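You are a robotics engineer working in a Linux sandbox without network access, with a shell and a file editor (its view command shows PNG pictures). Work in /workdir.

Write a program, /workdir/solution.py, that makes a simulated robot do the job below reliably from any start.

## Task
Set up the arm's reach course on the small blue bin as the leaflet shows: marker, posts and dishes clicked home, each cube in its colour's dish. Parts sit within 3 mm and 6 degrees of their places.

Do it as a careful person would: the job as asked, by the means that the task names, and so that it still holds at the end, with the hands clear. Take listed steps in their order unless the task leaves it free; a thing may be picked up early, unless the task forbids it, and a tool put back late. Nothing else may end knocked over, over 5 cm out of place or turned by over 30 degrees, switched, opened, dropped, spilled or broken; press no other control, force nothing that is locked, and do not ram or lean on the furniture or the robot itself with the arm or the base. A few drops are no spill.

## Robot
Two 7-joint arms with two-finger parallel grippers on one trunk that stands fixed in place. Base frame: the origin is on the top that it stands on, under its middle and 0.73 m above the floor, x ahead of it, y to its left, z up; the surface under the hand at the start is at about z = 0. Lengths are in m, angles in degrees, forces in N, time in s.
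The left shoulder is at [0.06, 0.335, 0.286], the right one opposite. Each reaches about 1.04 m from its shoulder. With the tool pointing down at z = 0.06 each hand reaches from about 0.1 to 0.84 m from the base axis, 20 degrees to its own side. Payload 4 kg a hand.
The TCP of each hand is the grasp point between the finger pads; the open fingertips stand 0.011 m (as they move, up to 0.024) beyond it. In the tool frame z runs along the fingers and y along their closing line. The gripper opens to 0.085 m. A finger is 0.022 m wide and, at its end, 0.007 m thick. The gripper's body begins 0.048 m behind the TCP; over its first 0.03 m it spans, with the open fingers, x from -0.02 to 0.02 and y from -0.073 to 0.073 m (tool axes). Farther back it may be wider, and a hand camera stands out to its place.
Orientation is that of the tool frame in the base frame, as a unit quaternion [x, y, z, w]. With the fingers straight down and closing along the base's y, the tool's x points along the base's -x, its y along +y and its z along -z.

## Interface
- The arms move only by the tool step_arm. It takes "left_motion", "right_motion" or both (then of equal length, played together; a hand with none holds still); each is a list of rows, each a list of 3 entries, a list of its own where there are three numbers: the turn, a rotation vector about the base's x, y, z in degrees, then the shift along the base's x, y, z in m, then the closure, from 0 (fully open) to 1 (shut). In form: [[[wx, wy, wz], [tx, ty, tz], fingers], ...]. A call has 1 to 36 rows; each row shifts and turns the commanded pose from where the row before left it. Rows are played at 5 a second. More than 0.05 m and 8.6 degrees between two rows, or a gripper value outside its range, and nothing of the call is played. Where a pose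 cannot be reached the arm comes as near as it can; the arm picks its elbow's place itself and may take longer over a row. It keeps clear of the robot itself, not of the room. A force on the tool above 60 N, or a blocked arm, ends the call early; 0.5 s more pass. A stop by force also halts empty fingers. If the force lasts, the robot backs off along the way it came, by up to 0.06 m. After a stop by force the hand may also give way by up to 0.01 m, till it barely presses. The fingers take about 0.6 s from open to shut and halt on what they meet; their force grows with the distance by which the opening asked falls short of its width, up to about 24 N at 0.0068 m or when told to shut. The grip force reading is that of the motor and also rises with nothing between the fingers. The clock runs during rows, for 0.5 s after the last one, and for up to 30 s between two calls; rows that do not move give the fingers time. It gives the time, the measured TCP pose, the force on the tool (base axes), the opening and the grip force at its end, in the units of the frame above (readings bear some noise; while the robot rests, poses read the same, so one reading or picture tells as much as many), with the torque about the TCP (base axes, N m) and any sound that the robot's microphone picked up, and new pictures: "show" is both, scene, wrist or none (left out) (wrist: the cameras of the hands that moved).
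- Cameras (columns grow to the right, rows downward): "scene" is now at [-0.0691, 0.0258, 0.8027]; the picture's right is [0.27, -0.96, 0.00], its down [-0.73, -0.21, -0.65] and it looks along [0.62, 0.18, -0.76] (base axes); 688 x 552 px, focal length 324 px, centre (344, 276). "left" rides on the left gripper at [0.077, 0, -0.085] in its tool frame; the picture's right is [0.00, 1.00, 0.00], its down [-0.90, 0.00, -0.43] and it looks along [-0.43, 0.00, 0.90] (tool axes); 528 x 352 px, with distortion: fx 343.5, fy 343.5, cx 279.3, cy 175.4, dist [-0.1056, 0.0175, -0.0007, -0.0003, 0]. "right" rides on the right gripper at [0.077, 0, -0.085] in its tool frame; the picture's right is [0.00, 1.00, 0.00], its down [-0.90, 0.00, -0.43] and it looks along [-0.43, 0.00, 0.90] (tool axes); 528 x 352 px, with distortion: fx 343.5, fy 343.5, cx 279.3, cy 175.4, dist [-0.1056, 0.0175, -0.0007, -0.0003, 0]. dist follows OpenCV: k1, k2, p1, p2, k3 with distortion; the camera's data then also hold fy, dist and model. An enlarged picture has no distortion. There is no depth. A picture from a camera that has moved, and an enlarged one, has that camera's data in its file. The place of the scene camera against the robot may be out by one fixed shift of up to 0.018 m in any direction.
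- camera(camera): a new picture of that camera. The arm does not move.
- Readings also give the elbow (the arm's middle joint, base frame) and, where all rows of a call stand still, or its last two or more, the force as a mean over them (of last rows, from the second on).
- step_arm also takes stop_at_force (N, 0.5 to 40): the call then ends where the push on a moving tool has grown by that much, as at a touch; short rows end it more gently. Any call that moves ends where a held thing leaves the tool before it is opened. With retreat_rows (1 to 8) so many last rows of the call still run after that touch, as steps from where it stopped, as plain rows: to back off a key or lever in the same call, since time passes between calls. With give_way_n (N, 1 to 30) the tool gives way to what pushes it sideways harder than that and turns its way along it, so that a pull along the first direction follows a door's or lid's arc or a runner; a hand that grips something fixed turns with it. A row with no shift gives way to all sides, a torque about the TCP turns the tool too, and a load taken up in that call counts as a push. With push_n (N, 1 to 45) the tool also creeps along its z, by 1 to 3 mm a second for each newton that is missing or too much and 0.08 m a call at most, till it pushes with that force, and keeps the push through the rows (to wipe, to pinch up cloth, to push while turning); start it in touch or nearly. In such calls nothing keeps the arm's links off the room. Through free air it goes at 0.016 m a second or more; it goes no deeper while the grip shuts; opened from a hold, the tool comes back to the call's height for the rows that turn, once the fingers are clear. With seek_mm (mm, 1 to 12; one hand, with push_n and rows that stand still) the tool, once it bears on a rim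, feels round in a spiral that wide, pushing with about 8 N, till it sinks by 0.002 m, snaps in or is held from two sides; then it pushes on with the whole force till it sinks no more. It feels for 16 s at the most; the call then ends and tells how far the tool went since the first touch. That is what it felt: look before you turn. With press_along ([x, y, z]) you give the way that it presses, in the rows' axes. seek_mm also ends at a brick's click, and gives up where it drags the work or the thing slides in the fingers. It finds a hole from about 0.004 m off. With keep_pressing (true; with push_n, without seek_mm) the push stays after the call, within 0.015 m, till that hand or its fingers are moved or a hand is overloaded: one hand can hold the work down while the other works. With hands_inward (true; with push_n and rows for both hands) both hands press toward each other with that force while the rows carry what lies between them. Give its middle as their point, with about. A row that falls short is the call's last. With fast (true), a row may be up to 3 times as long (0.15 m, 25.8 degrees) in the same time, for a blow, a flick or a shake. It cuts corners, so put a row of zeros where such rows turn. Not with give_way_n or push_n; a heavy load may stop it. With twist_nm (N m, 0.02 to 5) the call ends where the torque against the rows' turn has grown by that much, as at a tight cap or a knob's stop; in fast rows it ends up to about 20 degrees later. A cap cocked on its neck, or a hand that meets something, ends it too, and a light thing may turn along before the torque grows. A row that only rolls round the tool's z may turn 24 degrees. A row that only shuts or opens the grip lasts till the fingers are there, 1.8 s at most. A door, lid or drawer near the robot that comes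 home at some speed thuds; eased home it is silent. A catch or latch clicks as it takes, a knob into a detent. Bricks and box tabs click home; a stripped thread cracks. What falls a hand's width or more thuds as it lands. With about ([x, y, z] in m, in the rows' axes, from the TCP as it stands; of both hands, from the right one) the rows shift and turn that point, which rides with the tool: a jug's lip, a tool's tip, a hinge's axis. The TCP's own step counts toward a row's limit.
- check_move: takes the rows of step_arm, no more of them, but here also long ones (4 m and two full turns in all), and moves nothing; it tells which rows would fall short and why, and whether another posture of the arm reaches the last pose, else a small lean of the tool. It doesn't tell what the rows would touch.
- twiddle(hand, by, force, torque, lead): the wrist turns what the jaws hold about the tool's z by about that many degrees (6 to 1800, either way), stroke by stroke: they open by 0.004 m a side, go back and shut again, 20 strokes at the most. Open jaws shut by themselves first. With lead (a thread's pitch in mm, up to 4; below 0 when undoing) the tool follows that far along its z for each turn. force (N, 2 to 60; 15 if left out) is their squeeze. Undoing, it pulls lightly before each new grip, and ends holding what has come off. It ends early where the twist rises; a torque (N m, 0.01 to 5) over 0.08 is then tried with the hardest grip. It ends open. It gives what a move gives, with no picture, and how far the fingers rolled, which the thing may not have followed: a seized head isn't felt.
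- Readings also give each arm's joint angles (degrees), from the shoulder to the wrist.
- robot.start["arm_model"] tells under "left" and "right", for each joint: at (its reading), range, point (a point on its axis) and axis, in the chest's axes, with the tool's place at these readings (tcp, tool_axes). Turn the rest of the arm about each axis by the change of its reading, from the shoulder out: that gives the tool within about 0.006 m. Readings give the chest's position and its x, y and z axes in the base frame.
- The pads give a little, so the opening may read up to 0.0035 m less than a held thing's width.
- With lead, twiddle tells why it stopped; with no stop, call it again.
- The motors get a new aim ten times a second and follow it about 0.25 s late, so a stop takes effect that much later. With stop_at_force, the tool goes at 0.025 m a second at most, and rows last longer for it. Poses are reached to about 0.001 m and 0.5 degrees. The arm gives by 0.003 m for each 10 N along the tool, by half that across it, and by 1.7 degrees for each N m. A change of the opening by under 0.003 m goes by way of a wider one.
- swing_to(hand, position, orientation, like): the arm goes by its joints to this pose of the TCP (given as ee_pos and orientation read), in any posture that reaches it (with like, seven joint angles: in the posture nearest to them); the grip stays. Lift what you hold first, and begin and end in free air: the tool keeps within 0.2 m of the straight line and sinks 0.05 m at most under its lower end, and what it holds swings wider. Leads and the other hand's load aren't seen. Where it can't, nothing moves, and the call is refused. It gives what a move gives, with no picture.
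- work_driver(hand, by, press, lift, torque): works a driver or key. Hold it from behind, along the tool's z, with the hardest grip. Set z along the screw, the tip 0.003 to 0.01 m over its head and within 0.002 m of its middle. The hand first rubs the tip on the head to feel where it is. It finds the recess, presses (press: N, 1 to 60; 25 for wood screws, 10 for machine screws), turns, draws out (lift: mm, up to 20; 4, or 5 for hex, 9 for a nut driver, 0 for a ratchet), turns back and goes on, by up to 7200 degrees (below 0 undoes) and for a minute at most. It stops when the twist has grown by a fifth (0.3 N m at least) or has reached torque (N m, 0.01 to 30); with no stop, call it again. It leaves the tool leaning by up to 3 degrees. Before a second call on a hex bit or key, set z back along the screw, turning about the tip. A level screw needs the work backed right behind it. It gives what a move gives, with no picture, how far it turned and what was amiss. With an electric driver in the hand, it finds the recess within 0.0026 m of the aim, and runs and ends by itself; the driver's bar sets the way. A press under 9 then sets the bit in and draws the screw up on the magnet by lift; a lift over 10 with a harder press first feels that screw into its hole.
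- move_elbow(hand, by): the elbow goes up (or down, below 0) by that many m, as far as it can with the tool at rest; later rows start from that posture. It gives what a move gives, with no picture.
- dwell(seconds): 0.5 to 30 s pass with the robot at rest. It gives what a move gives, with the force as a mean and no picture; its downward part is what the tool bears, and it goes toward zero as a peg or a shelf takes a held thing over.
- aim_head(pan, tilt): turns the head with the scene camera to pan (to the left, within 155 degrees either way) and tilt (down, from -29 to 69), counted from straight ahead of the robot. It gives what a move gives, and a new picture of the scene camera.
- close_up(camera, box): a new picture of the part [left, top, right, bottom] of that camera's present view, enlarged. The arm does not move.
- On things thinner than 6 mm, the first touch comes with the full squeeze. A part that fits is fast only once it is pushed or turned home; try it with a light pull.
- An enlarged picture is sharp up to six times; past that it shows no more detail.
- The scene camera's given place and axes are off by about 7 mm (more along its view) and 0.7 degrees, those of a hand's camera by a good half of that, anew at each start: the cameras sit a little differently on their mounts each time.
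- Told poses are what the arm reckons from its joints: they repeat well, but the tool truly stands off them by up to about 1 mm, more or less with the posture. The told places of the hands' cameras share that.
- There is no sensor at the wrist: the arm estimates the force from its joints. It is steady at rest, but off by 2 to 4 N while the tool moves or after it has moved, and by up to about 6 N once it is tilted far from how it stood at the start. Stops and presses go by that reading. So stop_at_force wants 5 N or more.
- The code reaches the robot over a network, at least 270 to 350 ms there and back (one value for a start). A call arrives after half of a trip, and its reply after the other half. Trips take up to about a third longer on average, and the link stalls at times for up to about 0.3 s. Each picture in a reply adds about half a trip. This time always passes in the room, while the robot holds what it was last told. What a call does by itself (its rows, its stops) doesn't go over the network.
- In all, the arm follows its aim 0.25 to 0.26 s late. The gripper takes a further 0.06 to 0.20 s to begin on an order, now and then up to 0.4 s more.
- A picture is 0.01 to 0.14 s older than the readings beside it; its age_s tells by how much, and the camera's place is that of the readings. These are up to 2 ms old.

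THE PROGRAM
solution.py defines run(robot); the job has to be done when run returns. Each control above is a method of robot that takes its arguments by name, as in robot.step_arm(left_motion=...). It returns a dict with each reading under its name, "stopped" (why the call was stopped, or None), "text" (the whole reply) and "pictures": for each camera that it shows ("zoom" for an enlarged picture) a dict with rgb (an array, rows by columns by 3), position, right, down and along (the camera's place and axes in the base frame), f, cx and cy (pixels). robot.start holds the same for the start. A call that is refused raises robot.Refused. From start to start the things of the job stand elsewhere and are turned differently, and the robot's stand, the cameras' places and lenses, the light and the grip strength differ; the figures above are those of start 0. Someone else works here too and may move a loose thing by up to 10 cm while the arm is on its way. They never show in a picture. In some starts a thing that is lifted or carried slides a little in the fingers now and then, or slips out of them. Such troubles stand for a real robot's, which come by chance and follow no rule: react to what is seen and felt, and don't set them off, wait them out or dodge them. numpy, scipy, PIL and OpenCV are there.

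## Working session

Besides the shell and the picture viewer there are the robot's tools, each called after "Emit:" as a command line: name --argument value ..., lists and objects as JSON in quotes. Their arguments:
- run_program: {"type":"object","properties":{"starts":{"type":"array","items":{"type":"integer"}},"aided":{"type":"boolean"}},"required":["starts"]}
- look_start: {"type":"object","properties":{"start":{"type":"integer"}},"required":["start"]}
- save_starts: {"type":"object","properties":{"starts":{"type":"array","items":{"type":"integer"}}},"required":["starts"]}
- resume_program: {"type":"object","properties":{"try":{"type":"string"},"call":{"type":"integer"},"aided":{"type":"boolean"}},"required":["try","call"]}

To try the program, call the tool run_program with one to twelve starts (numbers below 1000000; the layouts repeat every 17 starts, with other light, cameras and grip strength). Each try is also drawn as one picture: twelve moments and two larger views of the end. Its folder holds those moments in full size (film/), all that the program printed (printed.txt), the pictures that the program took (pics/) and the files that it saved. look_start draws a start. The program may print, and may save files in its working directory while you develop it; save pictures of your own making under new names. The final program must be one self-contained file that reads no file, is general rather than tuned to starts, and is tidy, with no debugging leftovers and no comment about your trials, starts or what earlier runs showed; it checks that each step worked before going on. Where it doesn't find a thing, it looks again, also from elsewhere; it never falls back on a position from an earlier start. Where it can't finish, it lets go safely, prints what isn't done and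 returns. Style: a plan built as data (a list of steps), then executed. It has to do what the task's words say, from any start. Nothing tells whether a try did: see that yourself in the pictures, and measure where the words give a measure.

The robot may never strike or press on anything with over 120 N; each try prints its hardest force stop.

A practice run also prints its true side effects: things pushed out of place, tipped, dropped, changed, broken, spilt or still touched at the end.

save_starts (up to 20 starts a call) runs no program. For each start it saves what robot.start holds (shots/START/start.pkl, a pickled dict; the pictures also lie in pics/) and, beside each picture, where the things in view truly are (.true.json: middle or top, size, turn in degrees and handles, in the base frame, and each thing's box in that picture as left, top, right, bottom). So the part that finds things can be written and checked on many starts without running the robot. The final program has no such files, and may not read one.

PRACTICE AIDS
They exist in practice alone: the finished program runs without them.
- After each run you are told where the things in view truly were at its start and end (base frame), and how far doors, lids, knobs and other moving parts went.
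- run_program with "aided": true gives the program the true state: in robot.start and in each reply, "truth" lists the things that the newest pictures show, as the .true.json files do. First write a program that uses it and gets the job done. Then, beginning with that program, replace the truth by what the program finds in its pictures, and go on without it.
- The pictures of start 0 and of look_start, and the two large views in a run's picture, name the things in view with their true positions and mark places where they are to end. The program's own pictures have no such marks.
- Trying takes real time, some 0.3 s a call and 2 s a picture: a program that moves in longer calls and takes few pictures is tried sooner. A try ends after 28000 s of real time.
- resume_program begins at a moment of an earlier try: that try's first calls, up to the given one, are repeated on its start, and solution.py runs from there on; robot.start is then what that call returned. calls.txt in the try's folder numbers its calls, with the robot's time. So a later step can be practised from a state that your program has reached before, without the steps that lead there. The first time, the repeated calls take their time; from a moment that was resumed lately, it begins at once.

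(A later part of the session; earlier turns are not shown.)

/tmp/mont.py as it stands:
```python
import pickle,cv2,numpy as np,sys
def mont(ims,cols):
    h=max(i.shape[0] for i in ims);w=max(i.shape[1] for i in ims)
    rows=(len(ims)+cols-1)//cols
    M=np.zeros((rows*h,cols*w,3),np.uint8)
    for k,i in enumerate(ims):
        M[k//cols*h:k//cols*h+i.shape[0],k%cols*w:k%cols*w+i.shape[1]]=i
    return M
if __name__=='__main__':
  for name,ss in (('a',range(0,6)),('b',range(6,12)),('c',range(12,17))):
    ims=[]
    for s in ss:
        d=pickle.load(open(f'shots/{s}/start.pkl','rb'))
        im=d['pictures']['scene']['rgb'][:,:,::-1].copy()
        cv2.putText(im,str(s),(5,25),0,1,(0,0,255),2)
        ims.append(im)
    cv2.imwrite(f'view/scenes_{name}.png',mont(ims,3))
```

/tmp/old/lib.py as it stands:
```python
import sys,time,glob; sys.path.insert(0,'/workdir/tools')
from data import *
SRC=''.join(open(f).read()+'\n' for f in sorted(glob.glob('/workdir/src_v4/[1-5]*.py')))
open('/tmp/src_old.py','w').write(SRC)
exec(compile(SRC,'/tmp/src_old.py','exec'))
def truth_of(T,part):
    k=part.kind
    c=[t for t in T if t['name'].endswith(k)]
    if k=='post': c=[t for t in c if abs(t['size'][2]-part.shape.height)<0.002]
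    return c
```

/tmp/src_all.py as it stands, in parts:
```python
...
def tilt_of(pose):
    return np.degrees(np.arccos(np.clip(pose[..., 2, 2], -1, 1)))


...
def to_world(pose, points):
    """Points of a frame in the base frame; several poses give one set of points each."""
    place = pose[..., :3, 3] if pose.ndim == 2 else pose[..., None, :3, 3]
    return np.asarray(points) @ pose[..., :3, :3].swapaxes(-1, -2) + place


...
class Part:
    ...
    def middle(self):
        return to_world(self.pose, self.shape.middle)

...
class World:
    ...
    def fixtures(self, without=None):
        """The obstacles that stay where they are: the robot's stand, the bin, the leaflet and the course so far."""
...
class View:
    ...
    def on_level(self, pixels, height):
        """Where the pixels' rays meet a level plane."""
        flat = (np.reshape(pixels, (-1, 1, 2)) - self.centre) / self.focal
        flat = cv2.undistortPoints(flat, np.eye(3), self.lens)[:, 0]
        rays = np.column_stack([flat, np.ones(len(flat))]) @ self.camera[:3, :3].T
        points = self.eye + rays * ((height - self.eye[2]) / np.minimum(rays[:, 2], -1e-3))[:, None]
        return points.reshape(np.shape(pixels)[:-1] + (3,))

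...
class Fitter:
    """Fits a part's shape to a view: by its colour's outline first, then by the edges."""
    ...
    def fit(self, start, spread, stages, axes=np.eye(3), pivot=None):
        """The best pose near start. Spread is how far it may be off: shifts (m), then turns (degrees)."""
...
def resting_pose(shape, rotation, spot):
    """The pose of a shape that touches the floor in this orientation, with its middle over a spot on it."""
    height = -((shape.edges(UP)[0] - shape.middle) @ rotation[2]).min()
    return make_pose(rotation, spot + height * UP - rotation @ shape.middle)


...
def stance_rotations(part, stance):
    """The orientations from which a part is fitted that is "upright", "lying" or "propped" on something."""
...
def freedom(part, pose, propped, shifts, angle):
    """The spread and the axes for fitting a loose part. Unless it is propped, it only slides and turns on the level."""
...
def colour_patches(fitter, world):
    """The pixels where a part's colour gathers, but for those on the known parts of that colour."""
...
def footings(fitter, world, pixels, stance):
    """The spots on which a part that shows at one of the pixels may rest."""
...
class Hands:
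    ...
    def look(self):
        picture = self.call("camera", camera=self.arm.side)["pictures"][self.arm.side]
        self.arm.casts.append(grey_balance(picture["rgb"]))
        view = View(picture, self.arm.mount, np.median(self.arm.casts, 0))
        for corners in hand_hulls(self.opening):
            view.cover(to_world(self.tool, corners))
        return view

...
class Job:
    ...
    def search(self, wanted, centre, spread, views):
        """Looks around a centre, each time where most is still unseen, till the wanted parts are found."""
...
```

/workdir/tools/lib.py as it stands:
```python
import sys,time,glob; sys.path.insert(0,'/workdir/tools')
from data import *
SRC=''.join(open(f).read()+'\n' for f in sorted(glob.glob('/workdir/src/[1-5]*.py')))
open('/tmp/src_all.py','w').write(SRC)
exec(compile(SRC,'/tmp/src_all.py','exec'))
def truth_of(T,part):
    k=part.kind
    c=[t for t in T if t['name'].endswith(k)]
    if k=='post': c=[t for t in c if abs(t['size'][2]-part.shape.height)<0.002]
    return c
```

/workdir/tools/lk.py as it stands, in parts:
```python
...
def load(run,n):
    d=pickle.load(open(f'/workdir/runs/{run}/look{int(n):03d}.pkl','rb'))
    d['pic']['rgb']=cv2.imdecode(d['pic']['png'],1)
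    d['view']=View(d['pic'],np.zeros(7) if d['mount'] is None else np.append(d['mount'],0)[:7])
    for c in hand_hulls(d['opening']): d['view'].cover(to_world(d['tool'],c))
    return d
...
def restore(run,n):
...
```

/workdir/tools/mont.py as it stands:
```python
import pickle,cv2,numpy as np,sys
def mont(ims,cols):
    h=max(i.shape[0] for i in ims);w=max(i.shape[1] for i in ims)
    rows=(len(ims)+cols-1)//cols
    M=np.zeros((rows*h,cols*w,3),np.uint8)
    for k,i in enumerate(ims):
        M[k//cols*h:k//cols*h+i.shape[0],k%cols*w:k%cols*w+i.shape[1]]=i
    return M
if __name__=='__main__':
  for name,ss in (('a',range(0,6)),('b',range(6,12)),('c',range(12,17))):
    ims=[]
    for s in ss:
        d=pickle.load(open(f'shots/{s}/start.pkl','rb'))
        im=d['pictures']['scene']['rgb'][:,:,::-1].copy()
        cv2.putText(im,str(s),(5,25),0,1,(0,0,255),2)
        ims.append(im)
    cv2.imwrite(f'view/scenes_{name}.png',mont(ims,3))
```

```bash
cd /workdir && awk '$1>=120 && $1<=600' runs/015_start39/log.txt | cut -c1-200 | head -150
```

```text
 123.2    closed 0.0148 25.5 [-0.5, 0.3, -0.6]
 123.2   look016 #52
 123.2    noted [0.84, 0.81] [-0.4, 0.1, 0.0] true-est(part axes)[1.3, 0.4, -0.0] tilt0.0/0
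 126.2 !! DROP yellow post thud None
 130.8    LOST yellow post score0.89
 130.8 !! SETBACK the yellow post slipped out of the fingers
 138.0   look017 #59
 142.0   look018 #61
 145.1   look019 #63
 151.8   look020 #65
 158.7   look021 #67
 163.3   look022 #69
 171.7   look023 #71
 175.6   look024 #73
 182.1   look025 #75
 189.8   look026 #77
 195.6   look027 #79
 201.0   look028 #81
 206.1   look029 #83
 206.1  move yellow post left lean-140 cost9.2 spare16 SIDE [ 0.55 -0.03  0.04] tilt 146->146 propped cpu39
 231.2   look030 #87
 231.2    aim ok s0.49 at[0.626, 0.126, 0.153] err[-6.9, 60.2, 145.1] tilt143.4/90 moved [0.7, 0.3, 0.1]
 235.8   look031 #89
 235.8    aim ok s0.58 at[0.623, 0.128, 0.159] err[-10.4, 61.8, 150.6] tilt151.9/90 moved [-3.5, 1.8, 5.4]
 240.4    closed 0.0 21.1 [0.7, -0.6, -0.1]
 240.4    LOST yellow post score0.58
 240.4 !! SETBACK the fingers missed the yellow post
 247.7   look032 #95
 251.8   look033 #97
 257.9   look034 #99
 262.4   look035 #101
 267.1   look036 #103
 270.5   look037 #105
 276.3   look038 #107
 279.8   look039 #109
 287.1   look040 #111
 293.7   look041 #113
 298.1   look042 #115
 302.8   look043 #117
 309.0   look044 #119
 309.0    LOST yellow post score0.46
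 309.0    LOST yellow dish score0.85
 309.0    LOST green dish score0.82
 309.0    LOST orange dish score0.80
 309.0 !! SETBACK the yellow post cannot be reached
 324.5   look045 #121
 334.3   look046 #124
 341.8    swing posture differs [ 23.  -1.  -0.  93.   8.  71. -25.] [ 11.  -1. -12.  92.   7.  71. -24.]
 341.8   look047 #127
 341.8  move yellow post left lean-50 cost6.0 spare16 SIDE [0.28 0.08 0.04] tilt 90->0 cpu70
 356.0   look048 #132
 356.0    aim REPLAN s0.51 at[0.719, 0.38, 0.008] err[86.4, 314.3, -0.5] tilt90.0/90 moved [0.0, -1.8, -0.0]
 356.0  move yellow post left lean-90 cost9.0 spare16 SIDE [ 0.55 -0.03  0.03] tilt 90->90 cpu73
 376.0   look049 #138
 376.0    aim REPLAN s0.51 at[0.71, 0.369, 0.008] err[76.6, 303.0, -0.5] tilt90.0/90 moved [-10.1, -11.4, 0.0]
 376.0  move yellow post left lean-110 cost11.0 spare9 SIDE [ 0.45 -0.04  0.03] tilt 90->90 cpu75
 382.8   look050 #141
 382.8    aim REPLAN s0.51 at[0.711, 0.366, 0.008] err[78.2, 300.0, -0.5] tilt90.0/90 moved [0.7, -1.3, 0.0]
 382.8  move yellow post left lean50 cost4.9 spare16 SIDE [ 0.43 -0.06  0.04] tilt 90->0 cpu78
 389.6   look051 #144
 389.6    aim ok s0.51 at[0.712, 0.365, 0.008] err[79.0, 298.7, -0.5] tilt90.0/90 moved [0.8, -1.2, 0.0]
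 396.0   look052 #146
 396.0    aim REPLAN s0.51 at[0.717, 0.349, 0.008] err[83.7, 283.2, -0.5] tilt90.0/90 moved [4.8, -15.5, 0.0]
 400.3  move yellow post left lean50 cost4.8 spare16 SIDE [ 0.43 -0.06  0.04] tilt 90->0 cpu82
 403.3   look053 #150
 403.3    aim ok s0.51 at[0.713, 0.358, 0.008] err[79.7, 291.8, -0.5] tilt90.0/90 moved [-4.1, 8.5, 0.0]
 409.4   look054 #152
 409.4    aim REPLAN s0.51 at[0.715, 0.351, 0.008] err[81.6, 285.1, -0.5] tilt90.0/90 moved [2.0, -6.6, 0.0]
 413.7 !! SETBACK the yellow post was not where it had been seen
 417.3  move yellow post left lean60 cost4.7 spare16 SIDE [ 0.53 -0.04  0.04] tilt 90->0 cpu87
 421.6   look055 #158
 421.6    aim REPLAN s0.51 at[0.709, 0.365, 0.008] err[76.5, 298.6, -0.5] tilt90.0/90 moved [-4.5, 11.6, -0.0]
 421.6  move yellow post left lean-120 cost9.1 spare16 SIDE [ 0.44 -0.04  0.03] tilt 90->90 cpu89
 427.6   look056 #161
 427.6    aim ok s0.51 at[0.709, 0.365, 0.008] err[76.4, 298.8, -0.5] tilt90.0/90 moved [-0.0, 0.2, 0.0]
 433.8   look057 #163
 433.8    aim REPLAN s0.51 at[0.711, 0.362, 0.008] err[77.6, 295.7, -0.5] tilt90.0/90 moved [0.5, -1.2, 0.0]
 437.9  move yellow post left lean60 cost4.6 spare16 SIDE [ 0.53 -0.04  0.04] tilt 90->0 cpu94
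 440.7   look058 #167
 440.7    aim REPLAN s0.51 at[0.71, 0.364, 0.008] err[76.7, 297.7, -0.5] tilt90.0/90 moved [-0.2, 0.0, -0.0]
 440.7  move yellow post left lean-120 cost9.1 spare16 SIDE [ 0.45 -0.04  0.03] tilt 90->90 cpu96
 445.9   look059 #170
 445.9    aim ok s0.51 at[0.709, 0.364, 0.008] err[76.4, 298.2, -0.5] tilt90.0/90 moved [-0.3, 0.6, 0.0]
 451.9   look060 #172
 451.9    aim REPLAN s0.51 at[0.71, 0.361, 0.008] err[77.3, 295.0, -0.5] tilt90.0/90 moved [0.2, -1.3, 0.0]
 456.0  move yellow post left lean60 cost4.6 spare16 SIDE [ 0.53 -0.04  0.04] tilt 90->0 cpu100
 458.8   look061 #176
 458.8    aim REPLAN s0.51 at[0.709, 0.364, 0.008] err[76.3, 298.4, -0.5] tilt90.0/90 moved [-0.3, 1.5, -0.0]
 458.8 !! SETBACK the yellow post was not where it had been seen
 464.8 == put in the green post #178 cpu102
 464.8  move green post left lean10 cost0.7 spare16  cpu103
 471.5   look062 #182
 471.5    aim ok s0.94 at[0.43, 0.132, 0.038] err[-0.0, 0.3, 0.0] tilt0.0/0 moved [0.1, 1.3, 0.0]
 476.3   look063 #184
 476.3    aim ok s0.94 at[0.43, 0.133, 0.038] err[0.2, 0.8, 0.0] tilt0.0/0 moved [0.3, 0.6, 0.0]
 480.6    closed 0.0148 26.0 [-0.7, -1.0, 0.7]
 480.6   look064 #187
 480.6    noted [0.66, 0.66] [-0.5, 0.2, 0.0] true-est(part axes)[1.3, -0.0, -0.0] tilt0.0/0
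 483.6 !! DROP green post thud None
 488.2    LOST green post score0.94
 488.2 !! SETBACK the green post slipped out of the fingers
 493.5   look065 #194
 493.5    LOST yellow post score0.51
 493.5    LOST green post score0.76
 493.5    LOST yellow dish score0.68
 493.5    LOST orange dish score0.75
 493.5 !! SETBACK the green post cannot be reached
 501.9   look066 #196
 501.9    LOST green post score0.71
 501.9 !! SETBACK the green post cannot be reached
 507.9   look067 #198
 507.9    LOST green post score0.74
 507.9 !! SETBACK the green post cannot be reached
 513.9   look068 #200
 513.9    LOST green post score0.74
 513.9 !! SETBACK the green post cannot be reached
 513.9 == put in the orange post #200 cpu122
 513.9  move orange post left lean10 cost1.1 spare16  cpu123
 524.4   look069 #203
 524.4    aim ok s0.95 at[0.321, 0.268, 0.045] err[0.1, 0.9, 0.0] tilt0.0/0 moved [1.3, 1.9, 0.0]
 529.1   look070 #205
 529.1    aim ok s0.95 at[0.321, 0.269, 0.045] err[-0.0, 1.5, 0.0] tilt0.0/0 moved [-0.2, 0.6, 0.0]
 533.4    closed 0.0148 26.0 [-1.4, 0.4, 1.1]
 533.4   look071 #208
 533.4    noted [0.82, 0.8] [-0.5, 0.2, -0.0] true-est(part axes)[1.8, -0.7, 0.0] tilt0.0/0
 536.2 !! DROP orange post thud None
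 540.8    LOST orange post score0.95
 540.8 !! SETBACK the orange post slipped out of the fingers
 546.3   look072 #215
 546.3  move orange post left lean70 cost4.7 spare16 SIDE [0.25 0.12 0.05] tilt 90->0 cpu128
 561.7   look073 #219
 561.7    aim REPLAN s0.77 at[0.252, 0.242, 0.008] err[1.8, 0.7, -0.5] tilt90.0/90 moved [1.1, 0.8, 0.0]
 561.7  move orange post left lean-100 cost5.7 spare16 SIDE [0.32 0.08 0.03] tilt 90->90 cpu132
 568.3   look074 #222
 568.3    aim ok s0.83 at[0.251, 0.241, 0.008] err[1.0, 0.4, -0.5] tilt90.0/90 moved [-0.8, -0.3, 0.0]
 573.5   look075 #224
 573.5    aim ok s0.88 at[0.251, 0.242, 0.008] err[1.3, 0.5, -0.5] tilt90.0/90 moved [0.3, 0.1, 0.0]
 578.0    closed 0.0148 25.2 [-1.4, -1.3, 1.6]
 594.4  move orange post left lean60 cost4.3 spare16 SIDE [0.33 0.   0.05] tilt 90->0 cpu134
```

```bash
cd /workdir && awk '$1>=386 && $1<=445' runs/015_start38/log.txt | grep look | tr '\n' ' '; OMP_NUM_THREADS=1 python3 tools/lk.py /tmp/o.png 4 1 015_start38 $(awk '$1>=386 && $1<=420' runs/015_start38/log.txt | grep -o "look[0-9]*" | sed 's/look//' | tail -4) 015_start39 17 18 19 20 65 66 67 68
```

```text
 387.5   look045 #171  402.6   look046 #178  409.3   look047 #181  413.8   look048 #183  417.9   look049 #186  424.5   look050 #190  429.2   look051 #192  440.4   look052 #197 
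```

View /tmp/o.png

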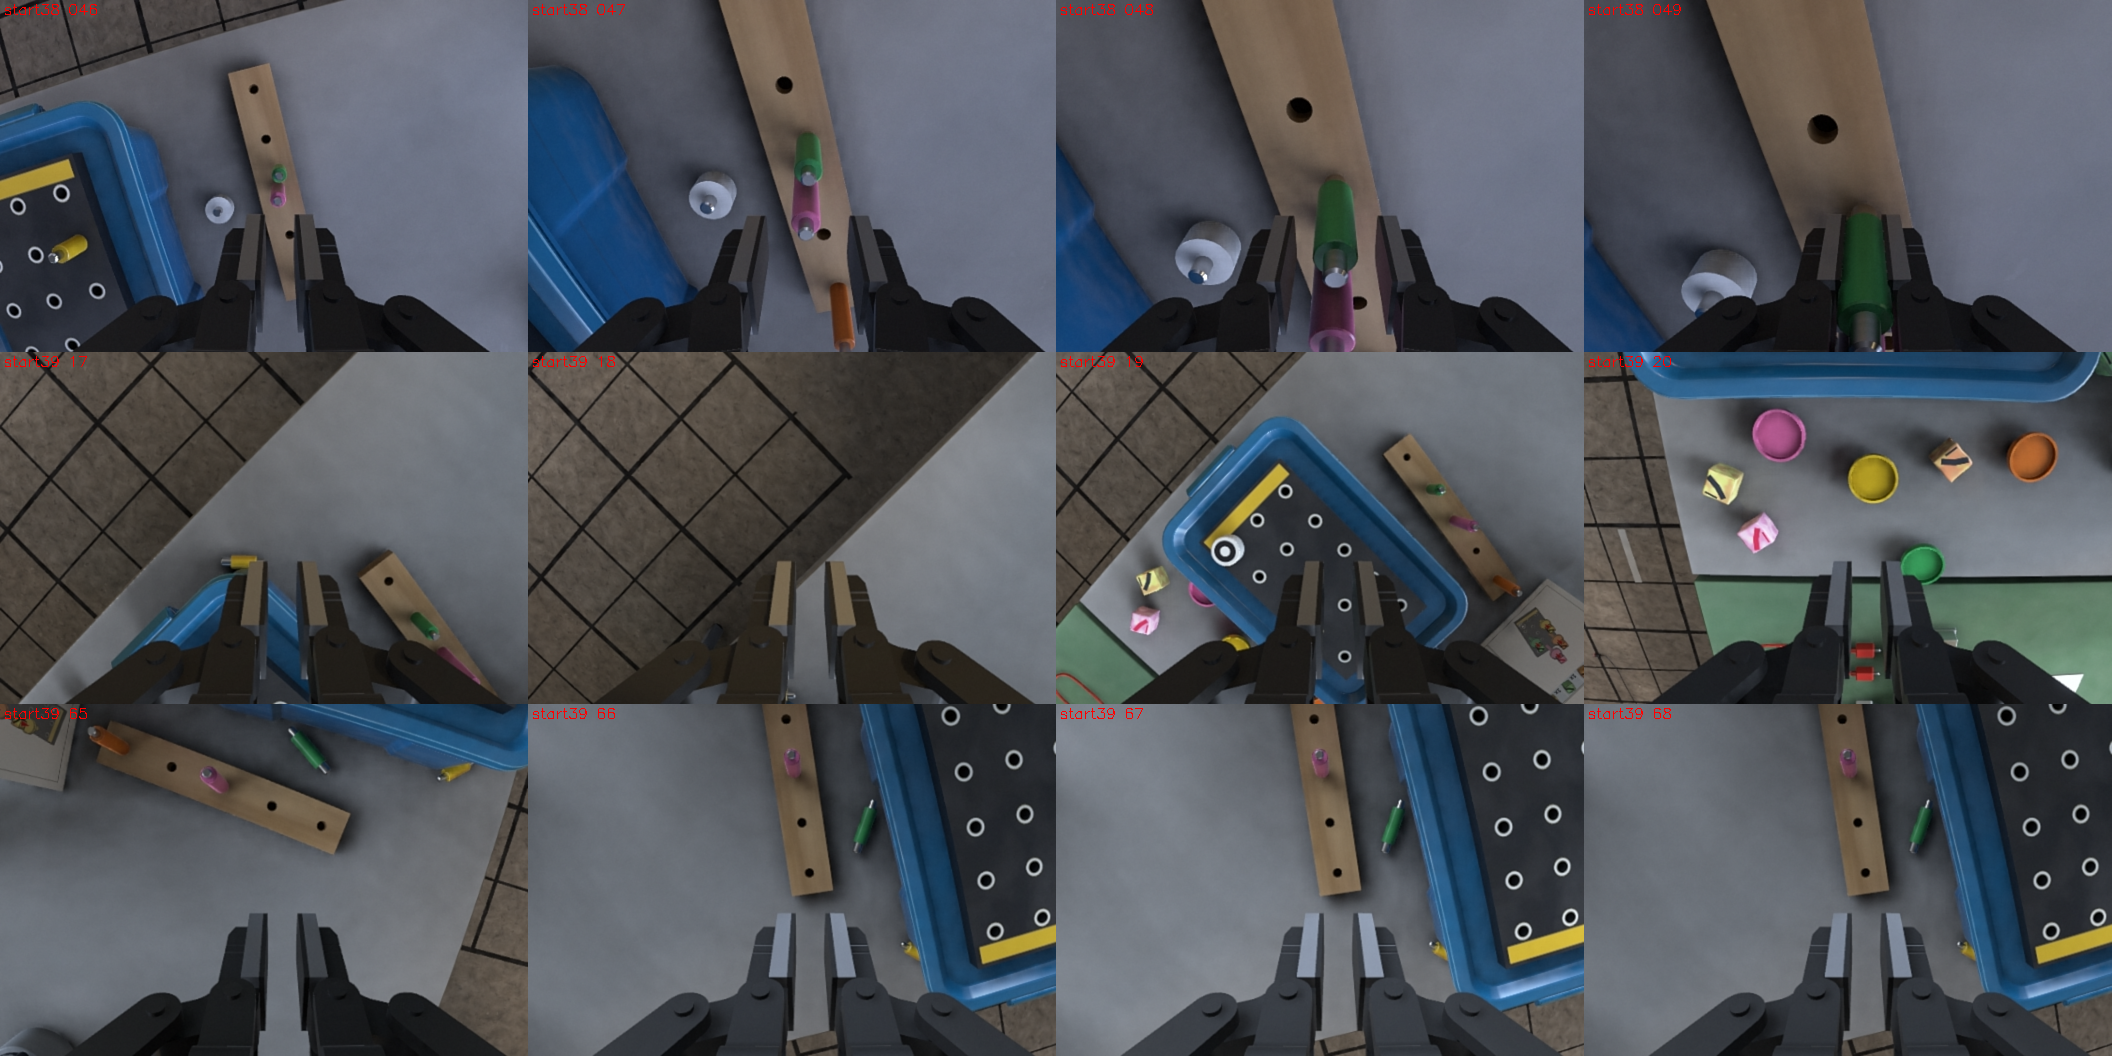

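```bash
cd /workdir && awk '$1>=636 && $1<=850' runs/015_start36/log.txt | cut -c1-200 | head -50; OMP_NUM_THREADS=1 python3 - <<'E'
import sys; sys.path.insert(0,'/workdir/tools')
from lk import *
import re
L=open('/workdir/runs/015_start36/log.txt').read().split('\n')
last={}
for l in L:
    m=re.search(r'look(\d+)',l)
    if m and 440<float(l[:6]):
        d=pickle.load(open(f'/workdir/runs/015_start36/look{m.group(1)}.pkl','rb'))
        T=[(t['name'][7:],t['centre'],t.get('tilt')) for t in d['truth'] or [] if t['name'][7:] in('dish','cube') and t['centre'][2]<0.1]
        new=[t for t in T if str(t) not in last]
        for t in T: last[str(t)]=1
        if new: print(l[:6],m.group(1),new)
E
```

```text
 636.0   look077 #289
 636.0    aim ok s0.94 at[0.772, 0.334, 0.012] err[0.5, -1.8, 0.0] tilt0.0/0 moved [0.1, 0.1, 0.0]
 640.4    closed 0.0528 29.8 [0.2, -0.6, -0.5]
 640.4   look078 #292
 640.4    noted [0.92] [-0.1, 0.2, -0.0] true-est(part axes)[0.6, -1.2, -0.0] tilt0.0/0
 643.2 !! DROP pink dish thud, thud None
 648.0    LOST pink dish score0.94
 648.0 !! SETBACK the pink dish slipped out of the fingers
 654.0   look079 #299
 659.0   look080 #301
 664.1   look081 #303
 675.6   look082 #306
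 680.2   look083 #308
 683.1   look084 #310
 686.7   look085 #312
 692.9   look086 #314
 702.6   look087 #317
 708.5   look088 #319
 713.5   look089 #321
 717.5   look090 #323
 722.7   look091 #325
 733.1   look092 #328
 743.4   look093 #331
 760.0   look094 #336
 763.5   look095 #338
 779.2   look096 #342
 789.4   look097 #345
 789.4 calibrated right [1.8, 2.2, 2.7] [-0.3  -0.12  0.23] sag 0.2 plate [0.5878 0.229  0.133 ] 44.77
 794.5   look098 #347
 798.8   look099 #349
 804.7   look100 #351
 810.2   look101 #353
 817.5   look102 #355
 822.5   look103 #357
 826.7   look104 #359
 834.0   look105 #362
 839.7   look106 #364
 844.7   look107 #366
 844.7 !! SETBACK the pink dish was not found
 848.3   look108 #368
 444.0 059 [('cube', [0.891, 0.313, 0.016], 0), ('cube', [0.536, 0.556, 0.016], 0), ('cube', [0.855, 0.366, 0.016], 0), ('cube', [0.748, 0.446, 0.016], 0), ('dish', [0.596, 0.51, 0.012], 0), ('dish', [0.771, 0.336, 0.012], 0)]
 458.9 062 [('dish', [0.596, 0.509, 0.012], 2)]
 473.1 063 [('cube', [0.526, 0.557, 0.016], 0), ('dish', [0.573, 0.608, 0.012], 180)]
 522.5 066 [('dish', [0.628, 0.484, 0.012], 180)]
 583.4 069 [('dish', [0.592, 0.492, 0.012], 0)]
 599.8 072 [('dish', [0.593, 0.491, 0.012], 1)]
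 640.4 078 [('dish', [0.771, 0.334, 0.012], 0)]
 654.0 079 [('cube', [1.138, 0.394, -0.714], 90), ('cube', [0.859, 0.367, 0.016], 0), ('dish', [0.903, 0.312, 0.018], 46)]
2100.9 298 [('cube', [0.86, 0.366, 0.016], 0)]
2168.1 305 [('dish', [0.631, 0.479, 0.012], 0)]
2177.3 307 [('dish', [0.631, 0.478, 0.012], 0)]
```

```bash
cd /workdir && OMP_NUM_THREADS=1 python3 tools/lk.py /tmp/o.png 4 1 015_start36 63 64 65 66 67 68 69 70 79 80 81 82; awk '$1>=466 && $1<=600' runs/015_start36/log.txt | cut -c1-200 | head -40
```

```text
 466.7    LOST orange dish score0.98
 466.7 !! SETBACK the orange dish slipped out of the fingers
 473.1   look063 #221
 473.1  move orange dish left lean-166 cost5.6 spare12 SIDE [0.63 0.48 0.03] tilt 172->172 propped cpu28
 484.2   look064 #224
 484.2    aim ok s0.78 at[0.574, 0.607, 0.008] err[0.7, -0.8, -3.9] tilt172.8/180 moved [0.2, -0.0, -0.2]
 488.7   look065 #226
 488.7    aim ok s0.78 at[0.574, 0.606, 0.007] err[1.1, -1.7, -5.2] tilt164.5/180 moved [-0.4, -0.2, -1.2]
 493.1    closed 0.0532 30.0 [0.3, -0.1, 0.5]
 509.6  move orange dish left lean130 cost7.4 spare16 SIDE [0.62 0.49 0.04] tilt 172->90 cpu29
 522.5   look066 #240
 522.5    aim REPLAN s0.56 at[0.629, 0.481, 0.01] err[1.3, -3.4, -2.0] tilt179.2/180 moved [-1.0, -0.2, -5.5]
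 522.5  move orange dish left lean130 cost12.1 spare16 SIDE [0.61 0.49 0.03] tilt 179->90 propped cpu32
 535.9   look067 #245
 535.9    aim ok s0.67 at[0.631, 0.483, 0.011] err[2.7, -1.0, -1.0] tilt179.6/180 moved [1.4, 2.5, 1.0]
 540.7   look068 #247
 540.7    aim ok s0.72 at[0.63, 0.483, 0.011] err[2.4, -1.1, -0.7] tilt179.9/180 moved [-0.4, -0.1, 0.2]
 545.4    closed 0.0528 29.6 [0.5, -2.0, 0.0]
 574.8  move orange dish left lean70 cost2.4 spare16 SIDE [0.63 0.49 0.03] tilt 90->42 cpu34
 583.4   look069 #262
 583.4    LOST orange dish score0.30
 583.4    aim REPLAN s0.47 at[0.593, 0.491, 0.012] err[0.9, -1.4, 0.0] tilt0.0/0 moved [-37.4, 9.9, -7.5]
 583.4  move orange dish left lean0 cost0.3 spare16  cpu36
 590.8   look070 #265
 590.8    aim ok s0.96 at[0.593, 0.49, 0.012] err[1.0, -1.5, 0.0] tilt0.0/0 moved [0.1, -0.1, 0.0]
 595.3   look071 #267
 595.3    aim ok s0.96 at[0.593, 0.49, 0.012] err[0.9, -1.8, 0.0] tilt0.0/0 moved [-0.1, -0.3, 0.0]
 599.8    closed 0.052 30.2 [0.5, 0.1, -0.4]
 599.8   look072 #270
 599.8    noted [0.66, 0.63] [0.1, 0.2, -0.0] true-est(part axes)[-0.4, -0.8, 0.0] tilt0.0/1
```

View /tmp/o.png

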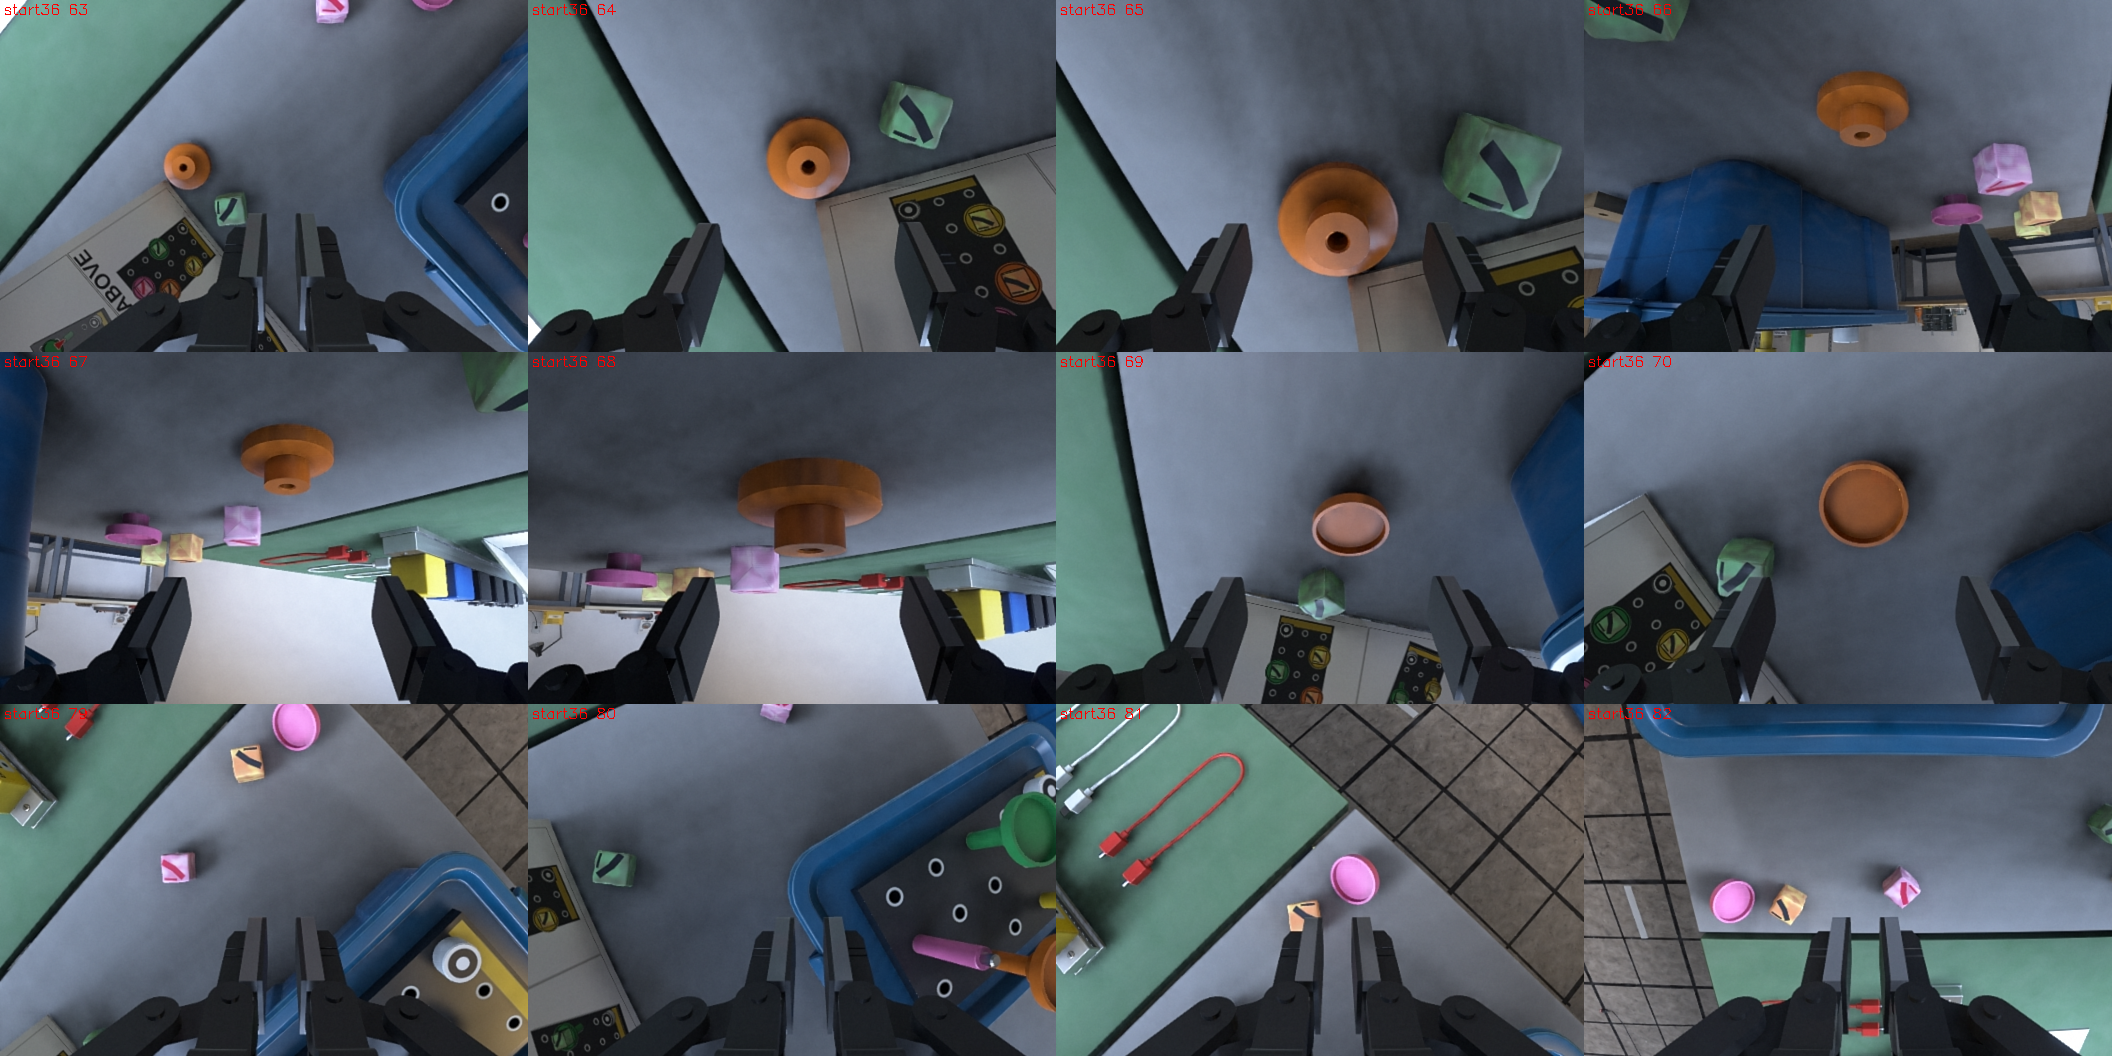

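```bash
cd /workdir && cat > tools/t_st.py <<'E'
"""t_st.py run 'part' n... : scores by stance"""
import sys; sys.path.insert(0,'/workdir/tools')
from lk import *
run,name=sys.argv[1:3]
for n in sys.argv[3:]:
    J,d=restore(run,n); W=J.world; p=W.parts[name]; v=d['view']
    if p.pose is not None: print('   had',p.middle.round(3),round(float(tilt_of(p.pose))),round(p.score,2))
    p.pose=None; p.score=0; p.last_place=np.zeros(3)
    f=Fitter(v,p,v.on_level(v.size/2,0.03),W.fixtures(without=p)); px=colour_patches(f,W)
    print(n,'patches',[tuple(int(a) for a in q) for q in px][:6],[(t['centre'],t.get('tilt')) for t in truth_of(d['truth'] or [],p) if t['centre'][2]<0.13])
    for stance in('upright','lying','propped'):
        pr=stance=='propped'; res=[]; t0=time.time()
        for foot in itertools.islice(footings(f,W,px,stance),3-pr):
            for R in stance_rotations(p,stance):
                st=resting_pose(p.shape,R,foot); s=f.fit(st,stages=Fitter.STAGES,**freedom(p,st,pr,[0.008 if pr else 0.005]*3,20))
                res.append((s.score*s.alone,s))
        res.sort(key=lambda r:-r[0])
        print('   ',stance,len(res),'%.1fs'%(time.time()-t0),[('%.2f*%.2f'%(s.score,s.alone),to_world(s.pose,p.shape.middle).round(3).tolist(),round(float(tilt_of(s.pose)))) for _,s in res[:2]])
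E
export OMP_NUM_THREADS=1; python3 tools/t_st.py 015_start36 'pink dish' 79 81 82 83;  python3 tools/t_st.py 015_start36 'orange dish' 63;  python3 tools/t_st.py 015_start38 'start marker' 9 10 11 12 13; python3 tools/t_st.py 015_start39 'yellow post' 17 19 22 29 65 66
```

```text
79 patches [(294, 16)] [([0.903, 0.312, 0.018], 46)]
    upright 1 0.0s [('0.73*1.00', [0.902, 0.313, 0.019], 0)]
    lying 17 0.7s [('0.83*1.00', [0.901, 0.314, 0.021], 42), ('0.82*1.00', [0.9, 0.314, 0.021], 42)]
    propped 34 1.6s [('0.79*1.00', [0.899, 0.313, 0.027], 20), ('0.77*1.00', [0.901, 0.314, 0.02], 24)]
81 patches [(299, 174), (80, 166)] [([0.903, 0.312, 0.018], 46)]
    upright 2 0.0s [('0.63*1.00', [0.902, 0.313, 0.019], 0), ('0.00*0.00', [0.912, 0.553, 0.019], 0)]
    lying 34 1.0s [('0.75*1.00', [0.9, 0.314, 0.021], 42), ('0.73*1.00', [0.9, 0.314, 0.021], 42)]
    propped 68 2.6s [('0.89*1.00', [0.9, 0.314, 0.023], 46), ('0.88*1.00', [0.9, 0.314, 0.023], 46)]
82 patches [(149, 195)] [([0.903, 0.312, 0.018], 46)]
    upright 1 0.0s [('0.51*1.00', [0.902, 0.313, 0.019], 0)]
    lying 17 0.8s [('0.86*1.00', [0.901, 0.315, 0.021], 42), ('0.86*1.00', [0.901, 0.315, 0.021], 42)]
    propped 34 1.9s [('0.89*1.00', [0.9, 0.315, 0.023], 45), ('0.88*1.00', [0.9, 0.315, 0.023], 46)]
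83 patches [] [([0.903, 0.312, 0.018], 46)]
    upright 0 0.0s []
    lying 0 0.0s []
    propped 0 0.0s []
63 patches [(189, 163), (0, 0)] [([0.573, 0.608, 0.012], 180), ([0.771, 0.336, 0.012], 0)]
    upright 1 0.0s [('0.53*1.00', [0.574, 0.605, 0.019], 0)]
    lying 17 0.8s [('0.59*1.00', [0.574, 0.607, 0.005], 180), ('0.46*1.00', [0.574, 0.602, 0.021], 42)]
    propped 34 2.0s [('0.82*1.00', [0.573, 0.608, 0.001], 172), ('0.81*1.00', [0.573, 0.608, 0.0], 172)]
   had [0.558 0.053 0.021] 0 0.91
9 patches [(525, 297), (249, 252), (97, 274)] [([0.499, 0.11, 0.015], 180)]
    upright 3 0.1s [('0.36*0.20', [0.504, 0.105, 0.021], 0), ('0.00*0.31', [0.546, 0.062, 0.021], 0)]
    lying 51 1.3s [('0.77*0.35', [0.499, 0.11, 0.009], 180), ('0.46*0.44', [0.497, 0.11, 0.016], 90)]
    propped 68 1.7s [('0.74*0.52', [0.587, -0.066, 0.022], 101), ('0.13*0.75', [0.524, 0.062, 0.033], 86)]
   had [0.558 0.053 0.021] 0 0.0
10 patches [(196, 82), (349, 178), (31, 329), (391, 40), (259, 97), (196, 350)] [([0.499, 0.11, 0.015], 180)]
    upright 3 0.1s [('0.61*1.00', [0.5, 0.108, 0.021], 0), ('0.07*0.61', [0.593, -0.056, 0.021], 0)]
    lying 51 1.4s [('0.88*1.00', [0.499, 0.11, 0.009], 180), ('0.47*1.00', [0.498, 0.111, 0.016], 90)]
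    propped 68 2.6s [('0.95*1.00', [0.498, 0.113, 0.008], 166), ('0.95*1.00', [0.498, 0.112, 0.008], 166)]
   had [0.5   0.108 0.021] 0 0.61
11 patches [(276, 160), (367, 201)] [([0.499, 0.11, 0.015], 180)]
    upright 2 0.0s [('0.44*1.00', [0.499, 0.111, 0.021], 0), ('0.00*0.00', [0.551, 0.068, 0.021], 0)]
    lying 34 0.6s [('0.98*1.00', [0.499, 0.111, 0.009], 180), ('0.49*1.00', [0.501, 0.111, 0.018], 47)]
    propped 68 1.7s [('0.98*1.00', [0.499, 0.11, 0.009], 179), ('0.98*1.00', [0.499, 0.11, 0.009], 179)]
   had [0.499 0.11  0.021] 0 0.61
12 patches [(286, 233), (0, 210), (447, 279)] [([0.499, 0.11, 0.015], 180)]
    upright 3 0.1s [('0.44*1.00', [0.499, 0.11, 0.021], 0), ('0.01*0.79', [0.569, 0.066, 0.021], 0)]
    lying 51 1.3s [('0.94*1.00', [0.499, 0.111, 0.009], 180), ('0.42*1.00', [0.501, 0.111, 0.018], 47)]
    propped 68 2.2s [('0.93*1.00', [0.499, 0.111, 0.008], 179), ('0.92*1.00', [0.499, 0.111, 0.008], 179)]
   had [0.499 0.11  0.021] 0 0.0
13 patches [(283, 78), (0, 16), (76, 327), (392, 270), (420, 184), (343, 95)] [([0.499, 0.11, 0.015], 180)]
    upright 3 0.1s [('0.60*1.00', [0.498, 0.11, 0.021], 0), ('0.14*0.77', [0.11, -0.026, 0.021], 0)]
    lying 51 1.4s [('0.87*1.00', [0.499, 0.111, 0.009], 180), ('0.56*1.00', [0.501, 0.109, 0.018], 47)]
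    propped 68 2.0s [('0.90*1.00', [0.499, 0.111, 0.014], 177), ('0.90*1.00', [0.499, 0.111, 0.012], 177)]
17 patches [(237, 210), (423, 255), (402, 264), (406, 232)] [([0.633, 0.066, 0.008], 90)]
    upright 3 0.0s [('0.00*0.00', [0.428, 0.113, 0.032], 0), ('0.00*0.00', [0.451, 0.123, 0.032], 0)]
    lying 24 0.3s [('0.43*0.94', [0.616, 0.043, 0.125], 90), ('0.41*0.94', [0.616, 0.043, 0.125], 90)]
    propped 32 0.4s [('0.19*1.00', [0.422, 0.118, 0.041], 42), ('0.17*0.94', [0.421, 0.119, 0.039], 54)]
19 patches [(224, 120), (169, 176), (153, 188), (488, 271), (381, 163), (379, 127)] [([0.633, 0.066, 0.008], 90)]
    upright 3 0.0s [('0.00*0.00', [0.423, 0.167, 0.032], 0), ('0.00*0.00', [0.428, 0.117, 0.032], 0)]
    lying 24 0.1s [('0.00*0.00', [0.421, 0.168, 0.026], 90), ('0.00*0.00', [0.421, 0.168, 0.026], 90)]
    propped 32 0.3s [('0.18*0.43', [0.428, 0.117, 0.04], 17), ('0.13*0.24', [0.428, 0.115, 0.038], 169)]
22 patches [(197, 87), (197, 149), (527, 240), (297, 0)] [([0.633, 0.066, 0.008], 90)]
    upright 2 0.0s [('0.00*0.00', [0.471, 0.536, 0.026], 0), ('0.00*0.00', [0.469, 0.092, 0.032], 0)]
    lying 8 0.0s [('0.00*0.00', [0.469, 0.089, 0.026], 90), ('0.00*0.00', [0.469, 0.089, 0.026], 90)]
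    propped 32 0.7s [('0.60*1.00', [0.623, 0.125, 0.153], 147), ('0.57*1.00', [0.626, 0.121, 0.146], 147)]
   had [0.626 0.126 0.152] 146 0.49
29 patches [] [([0.633, 0.066, 0.008], 90)]
    upright 0 0.0s []
    lying 0 0.0s []
    propped 0 0.0s []
   had [0.71  0.363 0.008] 90 0.51
65 patches [(452, 69), (30, 22), (55, 22), (328, 134), (277, 118), (106, 52)] [([0.633, 0.066, 0.008], 90)]
    upright 3 0.0s [('0.00*0.00', [0.269, 0.323, 0.026], 0), ('0.00*0.00', [0.464, 0.073, 0.032], 0)]
    lying 24 0.1s [('0.00*0.00', [0.465, 0.072, 0.026], 90), ('0.00*0.00', [0.465, 0.072, 0.026], 90)]
    propped 32 0.6s [('0.24*1.00', [0.262, 0.325, 0.026], 83), ('0.19*0.94', [0.266, 0.331, 0.02], 42)]
66 patches [(460, 249), (383, 247), (527, 230), (273, 180), (264, 143), (267, 159)] [([0.633, 0.066, 0.008], 90)]
    upright 3 0.0s [('0.00*0.00', [0.465, 0.072, 0.032], 0), ('0.00*0.00', [0.435, 0.102, 0.032], 0)]
    lying 24 0.1s [('0.00*0.00', [0.465, 0.071, 0.026], 90), ('0.00*0.00', [0.465, 0.071, 0.026], 90)]
    propped 32 0.2s [('0.00*0.00', [0.464, 0.073, 0.037], 70), ('0.00*0.00', [0.464, 0.073, 0.037], 70)]
```

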